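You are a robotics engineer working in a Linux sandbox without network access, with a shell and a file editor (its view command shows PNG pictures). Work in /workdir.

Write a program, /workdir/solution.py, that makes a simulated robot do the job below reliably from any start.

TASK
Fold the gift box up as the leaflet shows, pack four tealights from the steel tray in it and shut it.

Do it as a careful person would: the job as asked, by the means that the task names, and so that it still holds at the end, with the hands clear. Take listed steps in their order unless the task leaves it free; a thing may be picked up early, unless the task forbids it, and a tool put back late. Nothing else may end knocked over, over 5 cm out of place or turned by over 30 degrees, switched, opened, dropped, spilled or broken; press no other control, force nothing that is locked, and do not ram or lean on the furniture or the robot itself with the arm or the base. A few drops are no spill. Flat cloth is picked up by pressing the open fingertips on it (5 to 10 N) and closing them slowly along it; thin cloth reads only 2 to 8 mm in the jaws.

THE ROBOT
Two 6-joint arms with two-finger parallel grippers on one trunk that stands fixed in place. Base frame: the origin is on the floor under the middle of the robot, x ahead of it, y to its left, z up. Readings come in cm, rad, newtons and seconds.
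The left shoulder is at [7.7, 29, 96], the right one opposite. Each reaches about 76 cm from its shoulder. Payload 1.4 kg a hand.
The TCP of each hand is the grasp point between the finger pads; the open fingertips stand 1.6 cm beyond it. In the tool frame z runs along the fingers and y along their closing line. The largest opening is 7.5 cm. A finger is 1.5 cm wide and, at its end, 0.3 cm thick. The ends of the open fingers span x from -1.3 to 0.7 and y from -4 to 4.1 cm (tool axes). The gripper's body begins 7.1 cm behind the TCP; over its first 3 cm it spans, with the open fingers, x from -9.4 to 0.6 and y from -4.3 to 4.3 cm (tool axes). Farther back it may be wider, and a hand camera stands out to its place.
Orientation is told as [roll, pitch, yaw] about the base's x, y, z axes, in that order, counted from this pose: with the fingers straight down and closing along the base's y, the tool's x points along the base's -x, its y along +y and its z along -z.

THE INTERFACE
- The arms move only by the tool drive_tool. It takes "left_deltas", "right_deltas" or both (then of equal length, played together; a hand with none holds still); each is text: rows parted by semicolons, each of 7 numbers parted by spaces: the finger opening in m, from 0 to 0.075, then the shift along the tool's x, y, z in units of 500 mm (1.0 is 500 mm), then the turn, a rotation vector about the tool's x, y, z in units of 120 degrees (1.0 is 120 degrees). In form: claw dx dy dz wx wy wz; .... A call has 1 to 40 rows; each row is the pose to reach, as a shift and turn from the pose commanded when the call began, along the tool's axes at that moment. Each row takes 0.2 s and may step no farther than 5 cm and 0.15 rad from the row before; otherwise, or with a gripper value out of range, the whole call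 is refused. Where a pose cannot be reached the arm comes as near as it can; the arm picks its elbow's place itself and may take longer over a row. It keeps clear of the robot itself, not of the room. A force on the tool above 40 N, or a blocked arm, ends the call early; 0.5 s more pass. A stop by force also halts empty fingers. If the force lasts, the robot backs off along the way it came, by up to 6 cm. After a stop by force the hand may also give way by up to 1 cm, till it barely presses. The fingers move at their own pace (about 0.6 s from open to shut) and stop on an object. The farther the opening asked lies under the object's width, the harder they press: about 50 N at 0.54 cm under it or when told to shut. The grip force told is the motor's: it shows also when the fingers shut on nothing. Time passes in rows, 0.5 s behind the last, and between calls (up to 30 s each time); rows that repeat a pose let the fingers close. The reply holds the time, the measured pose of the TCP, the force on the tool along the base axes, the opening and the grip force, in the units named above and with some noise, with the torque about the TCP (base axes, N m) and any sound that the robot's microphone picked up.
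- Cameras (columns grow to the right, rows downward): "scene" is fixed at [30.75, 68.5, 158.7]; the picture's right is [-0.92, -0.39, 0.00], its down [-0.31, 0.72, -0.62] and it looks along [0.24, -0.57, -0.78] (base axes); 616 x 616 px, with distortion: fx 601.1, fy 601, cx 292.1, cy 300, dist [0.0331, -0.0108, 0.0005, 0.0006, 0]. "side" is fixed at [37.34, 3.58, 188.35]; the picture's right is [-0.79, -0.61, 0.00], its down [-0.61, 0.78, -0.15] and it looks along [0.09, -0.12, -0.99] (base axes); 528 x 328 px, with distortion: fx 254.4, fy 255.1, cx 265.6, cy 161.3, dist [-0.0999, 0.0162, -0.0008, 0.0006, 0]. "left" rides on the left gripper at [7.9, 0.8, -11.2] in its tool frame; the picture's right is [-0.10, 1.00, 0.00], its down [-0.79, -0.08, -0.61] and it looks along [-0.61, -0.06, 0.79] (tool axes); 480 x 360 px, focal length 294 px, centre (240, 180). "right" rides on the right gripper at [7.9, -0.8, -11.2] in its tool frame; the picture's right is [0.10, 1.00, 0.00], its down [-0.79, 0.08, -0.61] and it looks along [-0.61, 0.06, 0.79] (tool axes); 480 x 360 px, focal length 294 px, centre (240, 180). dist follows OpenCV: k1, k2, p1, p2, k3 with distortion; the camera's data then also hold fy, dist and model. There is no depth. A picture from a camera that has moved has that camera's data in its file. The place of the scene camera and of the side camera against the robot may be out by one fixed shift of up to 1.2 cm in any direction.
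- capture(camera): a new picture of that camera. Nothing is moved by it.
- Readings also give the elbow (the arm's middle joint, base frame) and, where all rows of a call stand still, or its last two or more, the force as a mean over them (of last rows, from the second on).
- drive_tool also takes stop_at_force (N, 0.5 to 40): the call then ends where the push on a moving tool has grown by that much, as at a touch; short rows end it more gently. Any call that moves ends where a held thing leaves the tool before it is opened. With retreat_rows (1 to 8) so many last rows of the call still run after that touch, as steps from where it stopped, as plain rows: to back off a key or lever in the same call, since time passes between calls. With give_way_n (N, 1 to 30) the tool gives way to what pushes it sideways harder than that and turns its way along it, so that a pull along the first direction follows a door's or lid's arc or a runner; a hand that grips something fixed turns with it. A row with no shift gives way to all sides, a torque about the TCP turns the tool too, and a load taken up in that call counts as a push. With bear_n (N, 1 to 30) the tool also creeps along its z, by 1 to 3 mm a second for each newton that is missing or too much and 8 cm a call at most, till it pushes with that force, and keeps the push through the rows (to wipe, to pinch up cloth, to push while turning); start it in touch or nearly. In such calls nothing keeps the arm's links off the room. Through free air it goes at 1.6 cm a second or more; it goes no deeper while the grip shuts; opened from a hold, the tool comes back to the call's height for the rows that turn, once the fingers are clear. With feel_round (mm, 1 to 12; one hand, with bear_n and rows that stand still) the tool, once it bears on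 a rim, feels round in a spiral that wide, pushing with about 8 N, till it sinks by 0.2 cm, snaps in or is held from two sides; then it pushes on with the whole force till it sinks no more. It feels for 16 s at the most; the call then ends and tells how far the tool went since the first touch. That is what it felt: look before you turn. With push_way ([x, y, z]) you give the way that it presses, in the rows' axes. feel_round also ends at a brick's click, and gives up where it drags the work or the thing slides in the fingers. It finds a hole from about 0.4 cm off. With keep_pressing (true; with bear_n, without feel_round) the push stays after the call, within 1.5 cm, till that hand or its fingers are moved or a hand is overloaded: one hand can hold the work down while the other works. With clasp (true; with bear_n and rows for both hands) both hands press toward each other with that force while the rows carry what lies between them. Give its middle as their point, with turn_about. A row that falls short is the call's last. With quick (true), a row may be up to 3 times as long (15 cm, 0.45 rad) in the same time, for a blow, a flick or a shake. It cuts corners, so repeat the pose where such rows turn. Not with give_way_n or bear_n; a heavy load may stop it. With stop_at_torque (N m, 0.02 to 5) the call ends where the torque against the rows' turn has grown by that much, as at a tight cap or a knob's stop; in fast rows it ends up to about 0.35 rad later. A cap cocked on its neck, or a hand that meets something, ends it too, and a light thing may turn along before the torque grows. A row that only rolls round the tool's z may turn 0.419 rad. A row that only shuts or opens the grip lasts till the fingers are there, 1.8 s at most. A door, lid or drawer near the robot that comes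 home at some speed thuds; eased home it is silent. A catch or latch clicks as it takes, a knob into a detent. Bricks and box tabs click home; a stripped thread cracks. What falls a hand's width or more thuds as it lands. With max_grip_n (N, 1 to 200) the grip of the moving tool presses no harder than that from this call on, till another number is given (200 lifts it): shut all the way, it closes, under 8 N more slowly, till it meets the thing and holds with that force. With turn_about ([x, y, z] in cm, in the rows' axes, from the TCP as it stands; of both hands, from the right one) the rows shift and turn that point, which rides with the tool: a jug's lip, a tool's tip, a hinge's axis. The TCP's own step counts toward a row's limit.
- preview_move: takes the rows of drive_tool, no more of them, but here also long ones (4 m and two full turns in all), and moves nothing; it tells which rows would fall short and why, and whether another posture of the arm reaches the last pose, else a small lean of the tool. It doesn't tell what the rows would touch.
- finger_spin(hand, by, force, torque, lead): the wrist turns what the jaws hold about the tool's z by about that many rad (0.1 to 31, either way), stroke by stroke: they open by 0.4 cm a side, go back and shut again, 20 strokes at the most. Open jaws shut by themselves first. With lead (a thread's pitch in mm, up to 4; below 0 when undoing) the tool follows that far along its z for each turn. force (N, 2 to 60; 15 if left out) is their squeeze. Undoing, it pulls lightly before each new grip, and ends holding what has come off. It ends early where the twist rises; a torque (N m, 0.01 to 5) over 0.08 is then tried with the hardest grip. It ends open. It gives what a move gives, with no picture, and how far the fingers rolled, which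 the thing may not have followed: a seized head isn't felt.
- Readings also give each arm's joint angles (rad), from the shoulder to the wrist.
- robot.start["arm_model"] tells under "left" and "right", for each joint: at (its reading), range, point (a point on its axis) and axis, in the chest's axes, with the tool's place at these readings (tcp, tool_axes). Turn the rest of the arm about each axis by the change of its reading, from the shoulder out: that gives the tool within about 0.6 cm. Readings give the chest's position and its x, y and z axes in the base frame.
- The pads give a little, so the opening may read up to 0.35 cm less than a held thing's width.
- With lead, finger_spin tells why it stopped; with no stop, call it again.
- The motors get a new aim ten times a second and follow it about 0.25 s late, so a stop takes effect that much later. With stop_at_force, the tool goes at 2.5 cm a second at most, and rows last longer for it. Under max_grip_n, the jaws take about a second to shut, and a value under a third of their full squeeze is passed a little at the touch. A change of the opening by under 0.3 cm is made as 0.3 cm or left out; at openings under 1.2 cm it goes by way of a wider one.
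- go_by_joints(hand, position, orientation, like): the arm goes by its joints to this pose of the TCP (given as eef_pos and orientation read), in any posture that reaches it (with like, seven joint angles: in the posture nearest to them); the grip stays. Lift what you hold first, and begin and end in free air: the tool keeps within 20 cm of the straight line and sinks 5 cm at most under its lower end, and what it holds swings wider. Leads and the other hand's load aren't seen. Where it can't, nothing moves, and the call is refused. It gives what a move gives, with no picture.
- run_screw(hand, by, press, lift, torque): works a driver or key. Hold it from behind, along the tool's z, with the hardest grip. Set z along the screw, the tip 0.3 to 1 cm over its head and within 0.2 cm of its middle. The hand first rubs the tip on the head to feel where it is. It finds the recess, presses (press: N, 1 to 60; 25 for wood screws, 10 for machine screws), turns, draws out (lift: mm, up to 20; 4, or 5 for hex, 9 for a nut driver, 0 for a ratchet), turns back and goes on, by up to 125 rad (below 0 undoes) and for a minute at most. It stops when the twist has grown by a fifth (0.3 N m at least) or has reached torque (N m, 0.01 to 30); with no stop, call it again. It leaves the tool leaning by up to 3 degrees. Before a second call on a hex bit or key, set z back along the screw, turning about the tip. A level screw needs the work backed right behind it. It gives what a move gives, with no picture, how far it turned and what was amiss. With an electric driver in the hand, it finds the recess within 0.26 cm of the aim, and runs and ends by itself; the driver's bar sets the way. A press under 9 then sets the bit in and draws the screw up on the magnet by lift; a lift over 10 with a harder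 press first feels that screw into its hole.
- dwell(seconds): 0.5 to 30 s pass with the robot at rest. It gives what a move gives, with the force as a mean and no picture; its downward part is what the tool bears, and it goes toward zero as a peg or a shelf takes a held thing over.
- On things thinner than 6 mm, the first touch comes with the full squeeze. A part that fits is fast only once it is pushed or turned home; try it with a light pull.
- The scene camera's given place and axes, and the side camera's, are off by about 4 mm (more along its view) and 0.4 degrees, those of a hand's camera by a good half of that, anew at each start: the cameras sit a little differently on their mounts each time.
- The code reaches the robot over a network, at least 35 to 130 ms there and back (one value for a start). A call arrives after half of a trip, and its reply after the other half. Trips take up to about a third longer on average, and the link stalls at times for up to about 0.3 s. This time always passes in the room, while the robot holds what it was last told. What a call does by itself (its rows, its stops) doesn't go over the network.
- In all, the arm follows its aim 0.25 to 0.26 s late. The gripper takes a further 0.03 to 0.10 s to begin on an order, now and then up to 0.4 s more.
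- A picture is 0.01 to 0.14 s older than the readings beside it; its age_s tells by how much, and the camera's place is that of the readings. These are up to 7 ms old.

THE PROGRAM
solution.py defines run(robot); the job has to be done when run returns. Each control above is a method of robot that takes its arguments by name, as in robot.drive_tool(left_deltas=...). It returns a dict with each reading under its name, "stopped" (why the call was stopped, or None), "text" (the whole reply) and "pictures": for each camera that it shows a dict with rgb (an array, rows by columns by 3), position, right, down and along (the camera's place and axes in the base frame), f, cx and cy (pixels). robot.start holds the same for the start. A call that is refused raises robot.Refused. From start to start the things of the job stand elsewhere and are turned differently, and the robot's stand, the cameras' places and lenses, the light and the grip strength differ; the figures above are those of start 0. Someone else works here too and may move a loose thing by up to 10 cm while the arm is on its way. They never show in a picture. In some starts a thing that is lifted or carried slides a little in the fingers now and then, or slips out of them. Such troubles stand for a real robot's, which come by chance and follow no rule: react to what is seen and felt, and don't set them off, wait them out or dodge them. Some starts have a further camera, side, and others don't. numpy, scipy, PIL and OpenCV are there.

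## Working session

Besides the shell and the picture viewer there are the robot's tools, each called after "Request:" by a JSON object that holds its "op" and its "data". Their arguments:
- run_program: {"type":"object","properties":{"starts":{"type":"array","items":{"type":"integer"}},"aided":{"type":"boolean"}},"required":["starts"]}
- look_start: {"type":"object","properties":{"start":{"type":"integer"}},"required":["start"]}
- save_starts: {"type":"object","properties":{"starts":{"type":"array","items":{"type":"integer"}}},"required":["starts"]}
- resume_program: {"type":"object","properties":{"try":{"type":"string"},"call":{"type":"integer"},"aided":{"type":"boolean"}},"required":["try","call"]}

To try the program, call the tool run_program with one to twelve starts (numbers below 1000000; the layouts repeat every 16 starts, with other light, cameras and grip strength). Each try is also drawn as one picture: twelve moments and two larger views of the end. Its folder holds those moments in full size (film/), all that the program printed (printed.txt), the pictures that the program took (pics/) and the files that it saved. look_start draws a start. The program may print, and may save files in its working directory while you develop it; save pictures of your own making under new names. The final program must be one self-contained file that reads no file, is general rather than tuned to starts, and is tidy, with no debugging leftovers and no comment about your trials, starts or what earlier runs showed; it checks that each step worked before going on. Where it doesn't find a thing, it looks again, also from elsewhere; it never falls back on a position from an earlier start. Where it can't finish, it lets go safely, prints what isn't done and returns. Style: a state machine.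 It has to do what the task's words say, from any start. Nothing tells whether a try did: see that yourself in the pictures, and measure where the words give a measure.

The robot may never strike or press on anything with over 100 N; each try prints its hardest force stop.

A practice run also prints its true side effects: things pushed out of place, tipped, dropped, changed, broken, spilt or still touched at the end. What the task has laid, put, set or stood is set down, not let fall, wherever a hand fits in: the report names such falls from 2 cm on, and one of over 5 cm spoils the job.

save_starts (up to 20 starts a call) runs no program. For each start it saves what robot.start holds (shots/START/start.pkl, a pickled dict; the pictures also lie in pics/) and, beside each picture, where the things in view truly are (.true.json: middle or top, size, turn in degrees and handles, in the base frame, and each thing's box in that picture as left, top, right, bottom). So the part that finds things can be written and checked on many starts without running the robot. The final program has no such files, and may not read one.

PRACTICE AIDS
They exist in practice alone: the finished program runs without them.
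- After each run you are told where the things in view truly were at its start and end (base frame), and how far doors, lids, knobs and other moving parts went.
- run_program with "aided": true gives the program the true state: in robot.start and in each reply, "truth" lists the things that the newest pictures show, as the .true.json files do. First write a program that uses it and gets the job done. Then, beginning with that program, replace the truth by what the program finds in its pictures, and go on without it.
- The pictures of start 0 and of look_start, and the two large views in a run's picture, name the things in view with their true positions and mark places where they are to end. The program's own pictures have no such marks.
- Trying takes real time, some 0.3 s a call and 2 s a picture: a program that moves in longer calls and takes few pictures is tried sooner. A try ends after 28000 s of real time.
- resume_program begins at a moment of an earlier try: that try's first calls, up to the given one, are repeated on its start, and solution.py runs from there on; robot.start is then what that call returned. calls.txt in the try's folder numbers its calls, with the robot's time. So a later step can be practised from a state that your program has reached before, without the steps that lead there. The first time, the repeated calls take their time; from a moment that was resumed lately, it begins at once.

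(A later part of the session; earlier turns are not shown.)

```bash
cd /workdir; cat src/d_belief.py src/e_arms.py
```

```text
# ---------------------------------------------------------------- belief

WORKSPACE = (45, 10, 74)  # the middle of the search, at the usual height of a table
# Spheres that cover the hand: x, y, z from the fingertips, and a radius.
HAND_SPHERES = np.array([
    (-0.5, 0, -1, 1.3), (-1.5, 0, -3.5, 2.5), (-2, 0, -7, 3.5), (-6.5, 0, -7, 3.5),
    (-2, 3, -9, 3), (-2, -3, -9, 3), (-7, 3, -9, 3), (-7, -3, -9, 3),
    (-4.4, 0, -13, 3.5), (-4.4, 0, -17, 3.8), (2, 0, -12.8, 1.2), (5, 0, -12.8, 1.2),
    (7.9, 0, -12.8, 2.2)])


def behind(centres, radii, origin, points):
    """Which points are hidden from `origin` by one of the spheres."""
    sight, hidden = points - origin, np.zeros(points.shape[:-1], bool)
    for centre, radius in zip(centres - origin, radii):
        share = np.clip((sight @ centre) / (sight ** 2).sum(-1), 0, 1)
        hidden |= ((sight * share[..., None] - centre) ** 2).sum(-1) < radius ** 2
    return hidden


class Belief:
    """An iterated Kalman filter over the box's place, its creases, the table's height,
    and the errors of the joint readings and of the cameras' mounts."""

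    PLACE, TABLE, ANGLES = slice(0, 3), 3, slice(4, 18)
    JITTERS = slice(18, 24), slice(60, 66)  # of the hand, in each of two pictures
    OFFSETS = {"left": slice(24, 30), "right": slice(30, 36)}
    SHIFTS = {"left": slice(66, 69), "right": slice(69, 72)}
    MOUNTS = {"left": slice(36, 42), "right": slice(42, 48),
              "scene": slice(48, 54), "side": slice(54, 60)}
    JITTER_SPREAD = [0.25] * 3 + [0.013] * 3

    def __init__(self, chains):
        self.chains = chains
        self.guesses = [{}]  # sets of angles that the last deed may have left, the likeliest first
        self.edge = 0.0  # the x from which on there is sure to be table
        self.x = np.zeros(72)
        self.x[:4] = WORKSPACE[0], WORKSPACE[1], 0, WORKSPACE[2]
        spread = np.full(72, 0.002)
        spread[self.PLACE], spread[self.TABLE] = [2, 2, 0.05], 2.0
        for hand in HANDS:
            spread[self.OFFSETS[hand]], spread[self.SHIFTS[hand]] = np.radians([0.6, 0.8, 1.4, 4, 2, 3]), 10
            spread[self.MOUNTS[hand]] = [0.2, 0.2, 0.3] + [0.005] * 3
        for name in ("scene", "side"):
            spread[self.MOUNTS[name]] = [0.8, 0.8, 1.0] + [0.007] * 3
        self.cov = np.diag(spread ** 2)
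        # Whatever the joints' offsets, the fingertips' place is nearly right straight ahead of the shoulder.
        for hand, chain in chains.items():
            jacobian = np.zeros((3, len(self.x)))
            jacobian[:, self.OFFSETS[hand]] = chain.jacobian(np.radians([0, 25, 105, 50, 90, 0]))[:3]
            jacobian[:, self.SHIFTS[hand]] = np.eye(3)
            self.measure(jacobian, np.zeros(3), 0.4)

    # -- what is believed

    @property
    def table(self):
        return self.x[self.TABLE]

    @property
    def box(self):
        return pose(rotation([0, 0, self.x[2]]), [self.x[0], self.x[1], self.table])

    @property
    def angles(self):
        return dict(zip(HINGES, np.degrees(self.x[self.ANGLES])))

    def poses(self):
        return panel_poses(self.box, self.angles)

    def doubt(self, hinge):
        i = self.ANGLES.start + HINGES.index(hinge)
        return np.degrees(np.sqrt(self.cov[i, i]))

    def offsets(self, hand):
        return self.x[self.OFFSETS[hand]]

    def arm_shift(self, hand):
        return self.x[self.SHIFTS[hand]]

    def true_tip(self, hand, joints):
        return shift(*self.arm_shift(hand)) @ self.chains[hand].tip(joints + self.offsets(hand))

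    def arm_spheres(self, hand, joints):
        """Centres and radii of spheres that cover an arm, from the fingertips to the shoulder."""
        tip, points, _ = self.chains[hand].forward(joints + self.offsets(hand))
        links = [a + (b - a) * share for a, b in zip(points[1:4], points[2:5])
                 for share in np.linspace(0, 1, 6)]
        return (np.vstack([apply(tip, HAND_SPHERES[:, :3]), links]) + self.arm_shift(hand),
                np.r_[HAND_SPHERES[:, 3], np.full(len(links), 4.5)])

    def camera(self, view):
        """The camera's pose, and how each unknown would move it."""
        twists = np.zeros((len(self.x), 6))
        mount, jitter = self.x[self.MOUNTS[view.name]], self.x[self.JITTERS[view.slot]]
        camera = view.told @ pose(rotation(mount[3:]), mount[:3])
        if view.name in HANDS:
            chain, q = self.chains[view.name], view.joints[view.name]
            _, points, axes = chain.forward(q + self.offsets(view.name))
            tip = self.true_tip(view.name, q)
            camera = tip @ pose(rotation(jitter[3:]), jitter[:3]) @ inverse(chain.tip(q)) @ camera
            twists[self.OFFSETS[view.name]] = np.c_[np.cross(points + self.arm_shift(view.name), axes), axes]
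            twists[self.SHIFTS[view.name]] = np.eye(3, 6)
            twists[self.JITTERS[view.slot]] = twists_at(tip[:3, :3], tip[:3, 3])
        twists[self.MOUNTS[view.name]] = twists_at(camera[:3, :3], camera[:3, 3])
        return camera, twists

    # -- what is expected after a deed

    def reset(self, index, value, spread):
        self.x[index] = value
        self.cov[index, :] = self.cov[:, index] = 0
        index = np.arange(len(self.x))[index]
        self.cov[index, index] = np.square(spread)

    def expect_angle(self, hinge, degrees, spread):
        self.reset(self.ANGLES.start + HINGES.index(hinge), np.radians(degrees), np.radians(spread))

    def expect_fold(self, hinge, *likely):
        self.guesses = [{hinge: degrees} for degrees in (*likely, 0, 25, 50, 75, 100)]
        self.expect_shift(0.6, 2)

    def loosen(self, degrees, *hinges):
        for hinge in hinges:
            i = self.ANGLES.start + HINGES.index(hinge)
            self.cov[i, i] += np.radians(degrees) ** 2

    def expect_shift(self, spread, degrees):
        self.cov[:3, :3] += np.diag([spread, spread, np.radians(degrees)]) ** 2

    def expect_box(self, box, spread, degrees):
        self.x[self.PLACE] = box[0, 3], box[1, 3], np.arctan2(box[1, 0], box[0, 0])
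        self.expect_shift(spread, degrees)

    # -- what is measured

    def measure(self, jacobian, residual, noise):
        jacobian = np.atleast_2d(jacobian)
        total = jacobian @ self.cov @ jacobian.T + noise ** 2 * np.eye(len(jacobian))
        gain = np.linalg.solve(total, jacobian @ self.cov).T
        self.x += gain @ np.atleast_1d(residual)
        self.cov -= gain @ jacobian @ self.cov
        self.cov = (self.cov + self.cov.T) / 2

    def see_fingertips(self, view):
        """The hand's own fingertips show how its camera sits."""
        half = view.gaps[view.name] / 2
        for y in ([0.0] if half < 0.05 else [-half - 0.17, half + 0.17] if half > 2 else []):
            tip = self.chains[view.name].tip(view.joints[view.name])
            corner = apply(tip, [0.62, y, -0.1])
            mount = self.x[self.MOUNTS[view.name]]

            def pixel(m):
                return view.project(view.told @ pose(rotation(m[3:]), m[:3]), corner)

            found = view.find_fingertip(pixel(mount))
            if found is not None:
                jacobian = np.zeros((2, len(self.x)))
                jacobian[:, self.MOUNTS[view.name]] = np.transpose(
                    [(pixel(mount + 1e-3 * e) - pixel(mount)) / 1e-3 for e in np.eye(6)])
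                self.measure(jacobian, found - pixel(mount), 1.5)

    def hidden(self, view, camera, points):
        """Which points lie behind an arm that does not carry the camera."""
        hidden = np.zeros(points.shape[:-1], bool)
        for hand in set(HANDS) - {view.name}:
            hidden |= behind(*self.arm_spheres(hand, view.joints[hand]), camera[:3, 3], points)
        return hidden

    def tune(self, view):
        """Under a strong colour cast, take the card's tone from where the box is believed to be."""
        camera, pixels = self.camera(view)[0], view.grid.reshape(1, -1, 2)
        tones = view.sample(pixels)[0]
        met = first_hits(self.poses(), camera[:3, 3], view.rays(camera, pixels[0]))[0] >= 0
        on, around = (tones[part & (tones[:, 2] > 4.3)] for part in (met, ~met))
        warmer = on[on[:, 0] > np.median(around[:, 0]) + 0.12] if len(around) > 100 else on[:0]
        if len(warmer) > max(100, 0.6 * len(on)):
            tone = np.median(warmer[warmer[:, 2] >= np.median(warmer[:, 2])], 0)
            if abs(tone[0] - view.card[0]) > 0.05:
                view.card = tone

    def mark_arms(self, view):
        """Mark what is dark and grey, wherever a hand may be in the picture."""
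        camera = self.camera(view)[0]
        points = camera[:3, 3] + 200 * view.rays(camera, view.grid)
        near = np.zeros(points.shape[:-1], bool)
        for hand in HANDS:
            centres, radii = self.arm_spheres(hand, view.joints[hand])
            across = self.true_tip(hand, view.joints[hand])[:3, 1] * view.gaps[hand] / 2
            count, margin = (8, 0.3) if hand == view.name else (None, 2.5)
            for spheres, offset in ((slice(count), 0), (slice(3), across), (slice(3), -across)):
                near |= behind(centres[spheres] + offset, radii[spheres] + margin, camera[:3, 3], points)
        near = cv2.resize(near.astype(np.float32), view.arms.shape[::-1])
        view.arms = cv2.dilate(np.float32((near > 0) & view.is_grey(view.tones)), np.ones((5, 5)))

    def edge_rows(self, view):
        """The edges that should show, with how each unknown would move them in the picture."""
        camera, camera_twists = self.camera(view)
        poses = self.poses()
        edges = view.card_edges(camera, poses)
        clear = ~self.hidden(view, camera, edges[0])
        points, pixels, normals, index, kinds, scales = (a[clear] for a in edges)
        slope = np.stack([((view.project(camera, points + 0.01 * e) - pixels) * normals).sum(1)
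                          for e in np.eye(3)], 1) / 0.01
        lever = np.c_[slope, np.cross(points, slope)]
        jacobian = -lever @ camera_twists.T
        jacobian[:, :4] = lever @ twists_at(np.eye(3), self.box[:3, 3])[[0, 1, 5, 2]].T
        axes = np.array([poses[h][:3, :3] @ PANELS[h].axis for h in HINGES])
        pivots = np.array([apply(poses[h], PANELS[h].pivot) for h in HINGES])
        jacobian[:, self.ANGLES] = lever @ np.c_[np.cross(pivots, axes), axes].T * MOVES_WITH[index]
        noise = np.hypot(1.0, 0.15 * scales) * np.choose(kinds, (1, 1.5, 1, 1.5))
        return (pixels, normals, kinds, scales), index, jacobian, noise

    def edge_misses(self, view, widest):
        """How far off those edges are found, searching as widely as their doubt calls for."""
        edges, index, jacobian, noise = self.edge_rows(view)
        if len(index) < 6:
            return None
        spread = 3 * np.sqrt(((jacobian @ self.cov) * jacobian).sum(1))
        reach = int(np.clip(np.percentile(spread, 90), 4, widest))
        offsets, found = view.find_edges(*edges, reach)
        found &= np.abs(offsets) < spread + 3
        return offsets, found, np.minimum(spread + 3, reach), noise, jacobian, index, edges[2]

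    def fit(self, views):
        """Fit the card's edges in some pictures. Returns, per panel, the edge points that agree
        with the fit and those that a right fit would find."""
        for jitter in self.JITTERS:
            self.reset(jitter, 0, self.JITTER_SPREAD)
        prior, information = self.x.copy(), np.linalg.inv(self.cov)
        for widest in (45, 32, 22, 15, 10, 7, 5, 4):
            parts = [part for part in (self.edge_misses(view, widest) for view in views) if part]
            if not parts:
                self.x = prior
                return np.zeros((2, len(NAMES)))
            offsets, found, width, noise, jacobian, index, kinds = map(np.concatenate, zip(*parts))
            step = np.zeros(len(prior))
            for share in (1, 0.6, 0.4, 0.3):
                miss = offsets - jacobian @ step
                weight = (found / (1 + (miss / (share * width)) ** 2) ** 2
                          / np.maximum(noise, width / 3) ** 2)
                cov = np.linalg.inv(information + jacobian.T @ (jacobian * weight[:, None]))
                step = cov @ (jacobian.T @ (weight * offsets) - information @ (self.x - prior))
            self.x += step
        self.cov = (cov + cov.T) / 2
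        agree = found & (np.abs(offsets - jacobian @ step) < 0.6 * noise + 0.6)
        return (np.bincount(index, agree, len(NAMES)),
                np.bincount(index, np.choose(kinds, (0.85, 0.35, 0.85, 0.5)), len(NAMES)))

    def cover(self, view):
        """How much card less how much else the picture shows where the box should be.
        The room's floor may look like card, so card counts only before the table."""
        camera, pixels = self.camera(view)[0], view.grid.reshape(1, -1, 2)
        rays = view.rays(camera, pixels[0])
        index, depth = first_hits(self.poses(), camera[:3, 3], rays)
        met = (index >= 0) & (view.sample(pixels, view.arms)[0] < 0.5)
        met[met] = ~self.hidden(view, camera, camera[:3, 3] + rays[met] * depth[met, None])
        before_table = view.on_level(camera, pixels[0, met], self.table)[:, 0] > self.edge
        return np.where(view.is_card(view.sample(pixels)[0, met]), before_table, -1).sum()

    def search(self, views, reach, turn):
        """Where the box's silhouette fits the pictures best, within that reach and turn."""
        box, poses, pairs = self.box, self.poses(), []
        grid = level_grid(box[:2, 3], 40 + reach, self.table)
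        for view in views:
            camera = self.camera(view)[0]
            tones, shown = view.chart(camera, grid)
            shown[shown] = ~self.hidden(view, camera, grid[shown])
            chart = view.card_or_table(tones) * shown
            rays = [apply(poses[name], panel.corners) - camera[:3, 3] for name, panel in PANELS.items()]
            inside = stencil([camera[:2, 3] - box[:2, 3] + ray[:, :2] * (self.table - camera[2, 3])
                              / np.minimum(ray[:, 2:], -1) for ray in rays], 40)
            around = cv2.dilate(inside, np.ones((13, 13), np.uint8)) - inside
            pairs.append((chart, inside - 2 * around))
        offset, turned, _ = best_match(pairs, np.arange(-turn, turn + 1, 4))
        return pose(rz(turned) @ box[:3, :3], box[:3, 3] + [*offset, 0])

    def strain(self):
        """By how many degrees the card is believed to be where it cannot stay: in the table,
        or with the front wall upright though the inner wall does not hold it."""
        angles = self.angles
        return (sum(max(0, -10 - angle) for hinge, angle in angles.items() if "ear" not in hinge)
                + max(0, min(angles["front"] - 78, 140 - angles["rim"] - angles["inner"])))

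    def see(self, *views):
        """Take in pictures, fitting them from one guess after the other until one convinces.
        Returns whether the box was recognised; if not, they change nothing."""
        for slot, view in enumerate(views):
< truncated lines 291-326 >
...# of the joints, N m per rad
DEAD_BAND = np.array([0.007, 0.024, 0.0165, 0.021, 0.021, 0.015])  # from their friction, rad
SAG = np.array([0, 0.0045, 0.002, 0, 0, 0])  # under the arm's weight, rad
WRIST, CAMERA = np.array([(-4.4, 0, -18.3), (7.9, 0, -12.8)])  # seen from the fingertips
NEAR_LIMIT, RIGHT_LIMIT = 25, -36  # for the wrist: the chest is in the way, and maybe a shelf
CHEST = 21, 100  # the camera has to be farther out than this x, or above this z


class Stop:
    """A place on a hand's way: the tip's pose, the opening, and the force to push with
    at a point that lies `aside` along the fingers' closing line."""

    def __init__(self, tip, gap=None, force=(0, 0, 0), speed=2.5, aside=0.0):
        self.tip, self.gap, self.speed = tip, gap, speed
        self.force = np.r_[force, np.cross(aside * tip[:3, 1], force)]


class Arm:
    """Turns ways of the true fingertips into commands that allow for the joints' offsets,
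    friction and softness."""

    def __init__(self, hand, chain, belief, reply):
        self.hand, self.chain, self.belief = hand, chain, belief
        self.read(reply)
        self.restart()

    def restart(self):
        self.command = self.chain.tip(self.joints)
        self.aim, self.lead = self.joints.copy(), np.zeros(6)
        self.gap, self.force, self.extra = self.opening, np.zeros(6), np.zeros(6)

    def read(self, reply):
        self.joints = np.array(reply[self.hand + "_joint angles"])[JOINTS]
        self.opening = reply[self.hand + "_finger_gap"]
        self.squeeze = reply[self.hand + "_grip_force"]

    @property
    def tip(self):
        return self.belief.true_tip(self.hand, self.joints)

    @property
    def aimed_tip(self):
        return self.belief.true_tip(self.hand, self.aim)

    def solve(self, tip, near=None):
        """The joint readings at which the true fingertips stand at a pose."""
        offsets, tip = self.belief.offsets(self.hand), shift(*-self.belief.arm_shift(self.hand)) @ tip
        low, high = self.chain.limits.T + offsets + [[0.06], [-0.06]]
        # Pressing with an upright hand takes some spare travel of the wrist; a hand that points back needs none.
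        backward = -tip[:3, 2] @ rz(self.bearing(tip[:3, 3]))[:, 0]
        low[2], high[3] = 0.7 + offsets[2], np.interp(backward, (0.2, 0.45), (1.42, 1.51)) + offsets[3]
        start = self.chain.guess(tip) if near is None else near + offsets
        return self.chain.solve(tip, start, low, high) - offsets

    def posture(self, tip):
        """The joint readings for a pose, and how far short of it they fall."""
        q = self.solve(tip)
        distance, angle = apart(tip, self.belief.true_tip(self.hand, q))
        return q, distance + 10 * angle

    def bearing(self, point):
        return azimuth(point - self.chain.points[0])

    def radius(self, point):
        return np.linalg.norm((point - self.chain.points[0])[:2])

    def awkwardness(self, *tips):
        total = 0
        for tip in tips:
            q, shortfall = self.posture(tip)
            total += (shortfall + 0.3 * abs(q[5]) + 0.004 * (self.radius(tip[:3, 3]) - 36) ** 2
                      + np.maximum(0, (NEAR_LIMIT, RIGHT_LIMIT) - apply(tip, WRIST)[:2]).sum())
        return total

    def reaching(self, point, lean, offset=shift(), back=0):
        """A pose at a point, with the camera toward the shoulder as far as it and the wrist have room,
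        also when the hand is drawn `back` by so much."""
        def tip(turn, more):
            return pose(attitude(bearing - turn, lean + more), point) @ offset

        def cost(way):
            wrist, (x, _, z) = apply(tip(*way), (WRIST, CAMERA - (0, 0, back)))
            return (max(0, RIGHT_LIMIT - wrist[1]) + max(0, min(CHEST[0] - x, CHEST[1] - z))
                    + 0.002 * way[0] + 0.05 * way[1])

        bearing = self.bearing(point)
        return tip(*min(product(range(0, 91, 10), (0, 4, 8, 12)), key=cost))

    def viewpoint(self, point, distance):
        """A pose from which the hand's camera sees a point well clear of the fingers."""
        return self.reaching(point, np.clip(3 * (self.radius(point) - 42), 0, 35),
                             shift(distance * sin(23) - 7.9, 0, 12.8 - distance * cos(23)))

    def steps(self, stops):
        """Joint aims, openings and forces, one for each row."""
        tip, q, gap, force, steps = self.aimed_tip, self.aim, self.gap, self.force, []
        for stop in stops:
            end_gap = gap if stop.gap is None else stop.gap
            distance, angle = apart(tip, stop.tip)
            count = int(np.ceil(max(distance / stop.speed, angle / min(0.13, 0.1 * stop.speed),
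                                    abs(end_gap - gap) / 2.5,
                                    np.linalg.norm(stop.force[:3] - force[:3]) / 4, 0.1) - 0.05))
            for i in range(1, count + 1):
                share = i / count
                q = self.solve(between(tip, stop.tip, share), q)
                steps.append((q, gap + share * (end_gap - gap), force + share * (stop.force - force)))
            tip, gap, force = stop.tip, end_gap, stop.force
        return steps

    def command_for(self, q, lead, force):
        torque = self.chain.jacobian(q).T @ (force + self.extra) / 100
        low, high = self.chain.limits.T + [[0.005], [-0.005]]
        return self.chain.tip(np.clip(q + lead - SAG + torque / STIFFNESS, low, high))

    def commands(self, steps):
        """Lead each joint by its dead band in the way that it has to go."""
        rows, lack = [], (self.aim - self.joints) * (not self.force.any())
        for q, gap, force in steps:
            rate = np.clip((q - self.aim + lack) / 0.003, -1, 1)
            self.lead = rate * DEAD_BAND + (1 - np.abs(rate)) * self.lead * 0.7
            lack = 0.6 * lack
            self.aim, self.gap, self.force = q, gap, force
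            rows.append((self.command_for(q, self.lead, force), gap))
        return rows

    def text_for(self, rows):
        """The rows (tip pose, opening) as drive_tool takes them."""
        origin, lines = TIP @ inverse(self.command), []
        for self.command, gap in rows:
            delta = origin @ self.command @ inverse(TIP)
            numbers = np.r_[np.clip(gap, 0, 7.5) / 100, delta[:3, 3] / 50,
                            rotation_vector(delta[:3, :3]) / np.radians(120)]
            lines.append(" ".join(f"{n:.6f}" for n in numbers))
        return "; ".join(lines)

    def insist(self, limit):
        """Push harder from now on, by what would take up the tip's lag."""
        jacobian = self.chain.jacobian(self.joints)[:3]
        softness = jacobian / STIFFNESS @ jacobian.T / 100
        extra = self.extra[:3] + 0.5 * np.linalg.solve(softness, (self.aimed_tip - self.tip)[:3, 3])
        self.extra[:3] = extra * limit / max(limit, np.linalg.norm(extra))

    def correction(self):
        """A row that takes up what the joints still lack of their aims."""
        lack = self.aim - self.joints
        onward = np.sign(lack) * np.maximum(np.sign(lack) * self.lead + np.abs(lack), DEAD_BAND)
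        self.lead = np.where(np.abs(lack) > 0.003, np.clip(onward, -2 * DEAD_BAND, 2 * DEAD_BAND),
                             0.5 * self.lead)
        return [(self.command_for(self.aim, self.lead, self.force), self.gap)]


class Stopped(Failed):
    """A move that the robot cut short."""


class Body:
    """The robot: both arms and the cameras."""

    def __init__(self, robot):
        self.robot = robot
        start = robot.start
        chest = pose(np.array(start["chest axes"]).T, start["chest position"])
        chains = {hand: Chain(start["arm_model"][hand], chest) for hand in HANDS}
        self.belief = Belief(chains)
        self.arms = {hand: Arm(hand, chains[hand], self.belief, start) for hand in HANDS}
        self.fixed_cameras = [name for name in start["pictures"] if name not in HANDS]
        self.clicks = 0

    def call(self, control, **arguments):
        reply = getattr(self.robot, control)(**arguments)
        self.clicks += sum(sounds.count("click") for sounds in re.findall(r"heard: (.*)", reply["text"]))
        if "left_joint angles" in reply:
            for arm in self.arms.values():
                arm.read(reply)
        return reply

    def view(self, name):
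        picture = self.call("capture", camera=name)["pictures"][name]
        return View(name, picture, {hand: arm.joints for hand, arm in self.arms.items()},
                    {hand: arm.opening for hand, arm in self.arms.items()})

    def wait(self, seconds):
        self.call("dwell", seconds=seconds)

    def play(self, rows, through=True, **options):
        """Send rows (tip pose, opening) for one hand or both, split where they step too far."""
        length = max(len(r) for r in rows.values())
        rows = {hand: r + r[-1:] * (length - len(r)) for hand, r in rows.items()}
        last = {hand: self.arms[hand].command for hand in rows}
        fine = {hand: [] for hand in rows}
        to_tcp = inverse(TIP)
        for i in range(length):
            spans = [apart(last[hand] @ to_tcp, rows[hand][i][0] @ to_tcp) for hand in rows]
            parts = int(max(max(d / 4.7, a / 0.147) for d, a in spans)) + 1
            for hand in rows:
                tip, gap = rows[hand][i]
                fine[hand] += [(between(last[hand], tip, (k + 1) / parts), gap) for k in range(parts)]
                last[hand] = tip
        done, count = 0, len(next(iter(fine.values())))
        while done < count:
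            reply = self.call("drive_tool", **options, **{
                hand + "_deltas": self.arms[hand].text_for(fine[hand][done:done + 40])
                for hand in fine})
            stop = reply["stopped"] or ""
            shortfalls = [float(cm) + 10 * float(rad) for cm, rad in
                          re.findall(r"short by ([\d.]+) cm and ([\d.]+) rad", reply["text"])]
            if through and "held thing left" in stop:
                done += int(re.search(r"row (\d+)", stop)[1])
            elif stop or max(shortfalls, default=0) > 3:
                for hand in fine:
                    self.arms[hand].restart()
                raise Stopped(stop or "out of reach")
            else:
                done += 40
            if stop or shortfalls:  # the robot now counts from where the hands stand
                for hand in fine:
                    self.arms[hand].command = self.arms[hand].chain.tip(self.arms[hand].joints)
                if stop or done < count:
                    return self.play({hand: fine[hand][min(done, count - 1):] for hand in fine}, through, **options)

    def move(self, hand, *stops, **options):
        self.move_both({hand: stops}, **options)

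    def move_both(self, ways, **options):
        self.play({hand: self.arms[hand].commands(self.arms[hand].steps(stops))
                   for hand, stops in ways.items()}, **options)

    def trace(self, hand, *ways, limit=4):
        """Go along one list of stops after the other, pushing harder where the hand lags."""
        arm = self.arms[hand]
        for stops in ways:
            self.move(hand, *stops)
            arm.insist(limit)
        arm.extra = np.zeros(6)

    def grip(self, hand, gap, force=200):
        """Move the fingers alone, and wait until they are there."""
        arm = self.arms[hand]
        arm.gap = gap
        self.play({hand: [(arm.command, gap)]}, max_grip_n=force)

    def settle(self, hand, tolerance=0.25, tries=2):
        """Bring a hand that is in free air to where it was sent."""
        arm = self.arms[hand]
        for _ in range(tries):
            if apart(arm.tip, arm.aimed_tip)[0] < tolerance:
                break
            self.play({hand: arm.correction()})

    def swing(self, hand, tip):
        """Go by the joints; this also makes the robot's own aim known again."""
        arm = self.arms[hand]
        q = arm.solve(tip)
        command = arm.chain.tip(q)
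        tcp = command @ inverse(TIP)
        angles = Rotation.from_matrix(tcp[:3, :3] @ FINGERS_DOWN).as_euler("xyz")
        reply = self.call("go_by_joints", hand=hand, position=tcp[:3, 3].tolist(),
                          orientation=angles.tolist(), like=np.insert(q, 2, 0).tolist())
        if reply["stopped"]:
            arm.restart()
            raise Stopped(reply["stopped"])
        arm.command, arm.aim = command, q
        arm.lead, arm.force, arm.extra = np.zeros((3, 6))


OUTER, MIDDLE, INNER = -1, 0, 1  # of the two fingers, across a crease


class Section:
    """A hand that works in the upright plane across a crease, its fingers closing in that plane:
    x runs inward from the crease, z up from the table."""

    def __init__(self, arm, hinge, along=0.0, samples=((0, 0), (0, -35)), aside=0.0):
        """`samples` are pairs of x and lean that the hand will have to reach. It stands `aside`
        toward its camera, to keep the fingers' sloping sides off a wall."""
        self.arm, self.hinge, self.along, self.aside = arm, hinge, along, aside
        costs = {}
        for self.yaw in (90, -90):
            costs[self.yaw] = arm.awkwardness(*[self.stop((x, 1), lean).tip for x, lean in samples])
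        self.yaw = min(costs, key=costs.get)
        self.awkwardness = costs[self.yaw]

    @property
    def frame(self):
        panel = PANELS[self.hinge]
        inward = np.cross(panel.axis, [0, 0, 1])
        origin = panel.pivot * [1, 1, 0] + np.abs(panel.axis) * self.along
        return self.arm.belief.box @ pose(rz(azimuth(inward)), origin)

    @property
    def sense(self):
        return -np.sign(self.yaw)

    @property
    def lean(self):
        return np.degrees(np.arcsin(self.sense * self.arm.tip[2, 1]))

    def stop(self, point, lean=0.0, finger=MIDDLE, gap=0.0, force=(0, 0), speed=2.5,
             opening=None, share=1.0):
        """One finger at a point, the hand leaning outward. `opening` is asked for instead of
        `gap` to squeeze; with a `share` under 1 the other finger bears part of the force."""
        x, z = np.asarray(point) - finger * gap / 2 * np.array([cos(lean), sin(lean)])
        frame = self.frame
        tip = frame @ pose(ry(-lean) @ attitude(self.yaw), (x, self.aside * self.sense, z))
        return Stop(tip, gap if opening is None else opening, frame[:3, :3] @ [force[0], 0, force[1]],
                    speed, finger * self.sense * share * gap / 2)

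    def lookout(self, side):
        """A viewpoint clear of a standing wall that leans to one side of the crease, as far as is easy."""
        stops = {lean: self.stop((3.3 * side, 8.5), -side * lean, gap=7.5 * (side == INNER)) for lean in (0, 12, 24)}
        return stops[min(stops, key=lambda lean: self.arm.awkwardness(stops[lean].tip) - 0.05 * lean)]

    def where(self, finger):
        """Where a finger has got to."""
        tip = inverse(self.frame) @ self.arm.tip
        return apply(tip, (0, finger * self.sense * self.arm.opening / 2, 0))[[0, 2]]
```

```bash
cd /workdir; sed -n 286,321p src/d_belief.py; head -8 src/e_arms.py; cat src/g_packing.py
```

```text
    def see(self, *views):
        """Take in pictures, fitting them from one guess after the other until one convinces.
        Returns whether the box was recognised; if not, they change nothing."""
        for slot, view in enumerate(views):
            view.slot = slot
            self.tune(view)
            self.mark_arms(view)
            if view.name in HANDS:
                self.see_fingertips(view)
        prior, fits = (self.x, self.cov), []
        for moved in (False, True):
            for rank, guess in enumerate(self.guesses):
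                self.x, self.cov = prior[0].copy(), prior[1].copy()
                for hinge, degrees in guess.items():
                    self.expect_angle(hinge, degrees, 8)
                if moved:
                    self.expect_box(self.search(views, 14, 28), 1.0, 3)
                agree, due = self.fit(views)
                doubtful = MOVES_WITH[:, [HINGES.index(hinge) for hinge in guess]].any(1)
                share = agree.sum() / max(due.sum(), 25)
                strain = self.strain()
                strayed = sum(max(0, abs(self.angles[hinge] - degrees) - 18) for hinge, degrees in guess.items())
                score = (agree.sum() - 0.6 * due.sum() + 0.2 * sum(map(self.cover, views))
                         - 8 * moved - 2 * min(rank, 2) - 3 * strain - strayed)
                fits.append((score, share, self.x, self.cov))
                if share > 1 and not strain and agree[doubtful].sum() > 1.1 * due[doubtful].sum():
                    break
            if max(fits, key=lambda fit: fit[0])[1] > 0.9:
                break
        _, share, self.x, self.cov = max(fits, key=lambda fit: fit[0])
        if share < 0.6:
            self.x, self.cov = prior
        elif all(self.doubt(hinge) < 6 for hinge in list(self.guesses[0])[:1]):
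            self.guesses = [{}]
        return share >= 0.6


# ---------------------------------------------------------------- moving the arms

STIFFNESS = np.array([80, 80, 80, 12, 10, 10.0])  # of the joints, N m per rad
DEAD_BAND = np.array([0.007, 0.024, 0.0165, 0.021, 0.021, 0.015])  # from their friction, rad
SAG = np.array([0, 0.0045, 0.002, 0, 0, 0])  # under the arm's weight, rad
WRIST, CAMERA = np.array([(-4.4, 0, -18.3), (7.9, 0, -12.8)])  # seen from the fingertips

    # -- the lid

    def back_angles(self):
        angles = self.belief.angles
        return angles["back"], angles["lid"]

    def expect_back(self, *pairs):
        self.belief.guesses = [{"back": back, "lid": lid} for back, lid in pairs]
        self.belief.expect_shift(0.6, 2)

    def lid_section(self, hand):
        return Section(self.arms[hand], "back", samples=[(-8, 0), (-8, 30), (3, 30)])

    def stop_front(self, hand):
        """Stand shut fingers before the front wall, so that the box cannot slide that way."""
        cut = Section(self.arms[hand], "front", samples=[(0, 18), (0, 35)])
        self.approach(hand, cut.stop((-3, 12), 10).tip, 0)
        self.look(hand)
        self.move(hand, cut.stop((-2.5, 8), 35), cut.stop((-2, 3), 35), cut.stop((-0.6, 3), 35, speed=1))
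        self.holding.add(hand)
        return cut

    def lift_by_wing(self, hand):
        """Start the back wall's crease, so that the lid's end stays off the table. The wing is taken
        near the lid's own crease, which then has the shorter lever and does not give first."""
        belief, arm, (back, lid) = self.belief, self.arms[hand], self.back_angles()
        other = next(a for a in self.arms.values() if a is not arm)
        taken = belief.arm_spheres(other.hand, other.joints)
        most = np.clip(85 - lid, 45, 58)

        def grasp(hinge, fin, lag, lift):
            """On a wing, with the back wall at `lift`; the hand lags behind the lid's turn."""
            side = side_of(hinge)
            wing = panel_poses(belief.box, {**belief.angles, "back": lift, "lid": lid})[hinge]
            point = apply(wing, (side * (PANELS["wing+"].pivot[0] + 1.9), 18.5, CARD / 2))
            turn = rx(lift + lid - lag * lift / most) @ ry(side * (90 - belief.angles[hinge])) @ attitude(fin)
            return pose(belief.box[:3, :3] @ turn, point)

        def cost(way):
            tips = [grasp(*way, lift) for lift in (back, most / 2, most)]
            room = clearance(belief.arm_spheres(hand, arm.solve(tips[-1])), taken)
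            return arm.awkwardness(*tips) + 0.03 * way[2] - 2 * min(room, 2)

        way = min(product(("wing+", "wing-"), (90, -90), (20, 32)), key=cost)

        def stop(lift, gap=0):
            return Stop(grasp(*way, lift), gap, speed=1.2)

        self.approach(hand, backed_off(stop(back), 9).tip, 4)
        self.look(hand)
        self.expect_back((16, lid), (back, lid), (30, lid + 3), (0, lid + 20))
        self.move(hand, backed_off(stop(back, 4), 7), backed_off(stop(back, 4), 4), stop(back, 4))
        self.settle(hand)
        self.grip(hand, 0, 12)
        self.trace(hand, *[[stop(lift - 8), stop(lift)] for lift in np.linspace(back, most, 4)[1:]], limit=3)
        self.wait(3)
        self.move(hand, *[stop(lift) for lift in np.linspace(most, 26, 4)[1:]])
        self.grip(hand, 4, 12)
        self.move(hand, backed_off(stop(26, 4), 7))
        self.approach(hand, self.lid_section(hand).stop((-19, 19), 10).tip, 7.5)
        self.look(hand)

    def sweep_lid(self, hand):
        """Slide a finger under the lid's end and sweep the back wall upright."""
        cut = self.lid_section(hand)
        self.approach(hand, cut.stop((-19, 19), 10).tip, 7.5)
        self.look(hand)
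        back, lid = self.back_angles()
        x, z = on_lid(back, lid, LID)
        low = max(0.5, z - 2.5)
        self.expect_back((45, 10), (back, lid), (30, 5), (55, 20), (60, 40))
        self.move(hand, *[cut.stop(point, lean, OUTER, 7.5, speed=speed) for point, lean, speed in (
            ((x - 4, z + 7), 44, 3), ((x - 2.5, low), 50, 1.5), ((x + 2, low), 50, 1.5))])
        way = ((back + 10, 8, 50, 14.3), (max(back + 15, 35), 11, 50, 14), (55, 12, 50, 13.8),
               (75, 14, 48, 13.5), (88, 24, 45, 13.2), (90, 36, 42, 13))
        self.move(hand, *[cut.stop(on_lid(b, l, along), lean, OUTER, 7.5, 0.5 * heading(b + l + 90), 2)
                          for b, l, lean, along in way])
        self.wait(1.5)
        self.move(hand, cut.stop(on_lid(80, 22, 13), 45, OUTER, 7.5, speed=2),
                  cut.stop(on_lid(55, 15, 13.5), 48, OUTER, 7.5, speed=2),
                  cut.stop(on_lid(55, 15, 13.5) + [-11, 2], 50, OUTER, 7.5))
        self.look(hand)

    def close_lid(self, hand, front):
        """One hand, astride the back corner, brings the lid down. The other, which waits in the
        section `front`, folds the flap in and stays at the rim as a shoehorn for it."""
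        belief, helper, cut = self.belief, front.arm.hand, self.lid_section(hand)

        def astride(back, lid, push=0.0, speed=1.5, off=0.0):
            lean = np.interp(back + lid, (65, 90, 120, 157, 180), (50, 42, 38, 34, 14))
            inward = heading(back + lid + 90)
            off += CARD / 2 + 0.35 * max(0, inward @ [cos(lean), sin(lean)])
            point = on_lid(back, lid, np.interp(back + lid, (157, 180), (6.3, 6.9)), off)
            return cut.stop(point, lean, INNER, 7.5, push * inward, speed)

        def at_flap(lid, flap, offset, push=0.0, speed=1.2):
            x, z = on_panels([90, lid, flap], [WALL, LID, FLAP], 0)
            return front.stop(np.array([2 * HALF_LENGTH - x, z]) - offset, 18, force=(push, 0), speed=speed)

        def at_rim(x, z, push=0.0):
            return front.stop((x, z), 22, force=(push, 0), speed=0.8)

        back, lid = self.back_angles()
        upright = max(lid + 10, 25)
        self.parked.discard(hand)
        self.move(hand, cut.stop((-23, 15), 38, gap=7.5))
        self.expect_back((50, 50), (45, 15), (65, 55), (55, 30), (90, 90), (80, 75))
        self.move(hand, astride(back, lid, speed=2.5, off=3), astride(back, lid, off=0.5),
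                  astride((back + 90) / 2, (lid + upright) / 2, 1), astride(90, upright, 1))
        self.move(hand, *[astride(90, fold, 2) for fold in np.linspace(upright, 67, 4)[1:]])
        self.settle(hand)
        self.move(helper, front.stop((-3, 3), 35), front.stop((-4, 8.5), 18))
        self.settle(helper)
        belief.guesses = [{"lid": fold} for fold in (64, 54, 74)]
        belief.expect_angle("back", 90, 1)
        belief.loosen(3, "flap")
        self.look(helper)
        lid, flap = belief.angles["lid"], belief.angles["flap"]
        self.expect_back((90, 92), (50, 55), (80, 75), (65, 55), (90, 80), (45, 25))
        belief.expect_angle("flap", 70, 12)
        self.move(helper, at_flap(lid, flap, (1.3, 1.1)), at_flap(lid, flap, (0.3, 1.0), 1),
                  *[at_flap(lid, fold, (0.3, 1.0), 3) for fold in np.linspace(flap, 100, 4)[1:]])
        self.move_both({hand: [astride(90, 72, 4, 0.5)], helper: [at_flap(69, 103, (0.3, 1.0), 4, 0.8)]})
        self.move_both({hand: [astride(90, 79, 6, 0.5)], helper: [at_rim(1.3, 5.0, 4)]})
        self.move(hand, astride(90, 88, 13, 0.5))
        self.wait(1)
        self.move_both({hand: [astride(90, 90, 10, 0.5)], helper: [at_rim(0.4, 6.0), at_rim(-2.5, 6.2)]})
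        self.wait(1.5)
        self.move(hand, astride(90, 90), astride(90, 90, off=2.5),
                  cut.stop((-3, 14), 25, gap=7.5), cut.stop((-16, 22), 15, gap=7.5))
        self.move(helper, front.stop((-5, 12), 18))
        self.holding.discard(helper)
        self.look(helper)

    def push_box(self, hand, distance):
        """Push the shut box to the robot's left, with two fingers on its wall."""
        belief = self.belief

        def stop(travel, height, speed=2.5):
            yaw = azimuth(belief.box[:3, 1] * np.sign(belief.box[1, 1]))
            point = belief.box[:3, 3] + rz(yaw) @ [travel - HALF_LENGTH - 1.3, 0, height]
            return Stop(pose(attitude(yaw, 25), point), 7.5, speed=speed)

        self.approach(hand, stop(-3, 13).tip, 7.5)
        self.look(hand)
        goal = shift(*(stop(distance, 0).tip - stop(0, 0).tip)[:2, 3]) @ belief.box
        self.move(hand, stop(-2, 9), stop(-2, 2.8), stop(distance, 2.8, 1), stop(distance - 2, 2.8),
                  stop(distance - 3, 13))
        belief.expect_box(goal, 1.0, 4)
        self.look(hand)

    # -- the tray and the tealights

    def tealights(self, view, height=None):
        self.belief.see_fingertips(view)
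        height = self.belief.table + WAX if height is None else height
        return view.find_tealights(self.belief.camera(view)[0], height)

    def see_tray(self, hand):
        """Whether the tray shows in the hand's camera, near where it is believed to be."""
        view = self.view(hand)
        self.belief.see_fingertips(view)
        found = find_tray(view, self.belief.camera(view)[0], self.tray, self.belief.table)
        if found is not None:
            self.tray = found
        return found is not None

    def locate_tray(self, hand):
        """Look at the tray from above, if need be from several sides."""
        for aside in ((0, 0, 0), (0, 8, 0), (0, -8, 0), (-7, 0, 0)):
            self.approach(hand, self.arms[hand].viewpoint(self.tray[:3, 3] + aside, 40), 0)
            if self.see_tray(hand):
                return
        raise Failed("the tray is not to be seen")

    def slide_tray(self, hand, goal):
        """Take the tray by the middle of one side of its rim and slide it to a place."""
        arm, tray = self.arms[hand], self.tray
        grasps = [pose(rz(side)) @ pose(attitude(fin, lean), (TRAY_HALF - 0.3, 0, 0))
                  for side, fin, lean in product((0, 90, 180, 270), (90, -90), (0, 15, 30))]
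        grasp = min(grasps, key=lambda grasp: arm.awkwardness(tray @ grasp, goal @ grasp) + 3 * grasp[2, 2])
        self.approach(hand, tray @ grasp @ shift(3, 0, -15), 0)
        if not self.see_tray(hand) or apart(self.tray, tray)[0] > 3:
            raise Failed("the tray is not where it was")
        start = Stop(self.tray @ grasp, 4.5, speed=1)
        self.move(hand, backed_off(start, 8), backed_off(start, 3))
        self.settle(hand)
        self.move(hand, start, raised(start, -1.5, 1))
        level = shift(z=arm.tip[2, 3] + 0.2 - start.tip[2, 3])
        start, end = Stop(level @ start.tip, 4.5), Stop(level @ goal @ grasp, 0, speed=2)
        self.move(hand, start)
        self.grip(hand, 0)
        if not 0.07 < arm.opening < 0.9:
            raise Failed("the tray's rim is not between the fingers")
        if self.tray_home is None:
            self.tray_home = self.tray
        try:
            self.move(hand, end)
            self.settle(hand)
        finally:
            self.tray = inverse(level) @ arm.tip @ inverse(grasp)
        self.grip(hand, 3.5)
        self.move(hand, backed_off(Stop(end.tip), 10))

    def holds_tealight(self, hand):
        arm = self.arms[hand]
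        return arm.gap == 0 and 1.5 < arm.opening < 5.6 and arm.squeeze > 3

    def over(self, hand, point, height, gap, speed=2.5, back=0):
        point = np.r_[point[:2], self.belief.table + height]
        return Stop(self.arms[hand].reaching(point, 28, back=back), gap, speed=speed)

    def take_tealight(self, hand, light):
        for _ in range(3):
            self.move(hand, backed_off(self.over(hand, light, 1, 7, back=11), 11, 3.5))
            seen = self.tealights(self.view(hand))
            if not seen:
                raise Failed("the tealight is not where it was")
            nearest = min(seen, key=lambda point: np.linalg.norm(point - light))
            moved, light = np.linalg.norm(nearest - light) > 2.5, nearest
            if not moved:
                break
        grasp = self.over(hand, light, 0.8, 7, 1.2, 11)
        self.move(hand, backed_off(grasp, 3), grasp)
        self.settle(hand)
        self.taken_from = light
        self.grip(hand, 0, 12)
        if not self.holds_tealight(hand):
            raise Failed("the fingers have missed the tealight")

    def set_tealight(self, hand, place):
        """Carry the tealight just over the walls and stand it at a place on the box's floor."""
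        arm, belief = self.arms[hand], self.belief
        self.carry_tealight(hand, apply(belief.box, place))
        view = self.look(hand)
        offsets = [point - arm.tip[:3, 3] for point in self.tealights(view, arm.tip[2, 3] + 1.3)]
        offset = min(offsets + [np.full(3, 9.0)], key=np.linalg.norm)
        self.stand_tealight(hand, apply(belief.box, place) - offset * (np.linalg.norm(offset[:2]) < 2))

    def carry_tealight(self, hand, point):
        here = Stop(self.arms[hand].aimed_tip, 0)
        self.move(hand, raised(here, self.belief.table + 8 - here.tip[2, 3]), self.over(hand, point, 8, 0, 3),
                  through=False)

    def stand_tealight(self, hand, point):
        self.move(hand, self.over(hand, point, 6.8, 0), self.over(hand, point, 3.4, 0), through=False)
        self.settle(hand)
        self.move(hand, self.over(hand, point, 0.55, 0, 1), through=False)
        if self.arms[hand].tip[2, 3] > self.belief.table + 2.6:
            raise Failed("something is under the tealight")
        self.grip(hand, 6.2)
        self.move(hand, self.over(hand, point, 11, 6.2))
```

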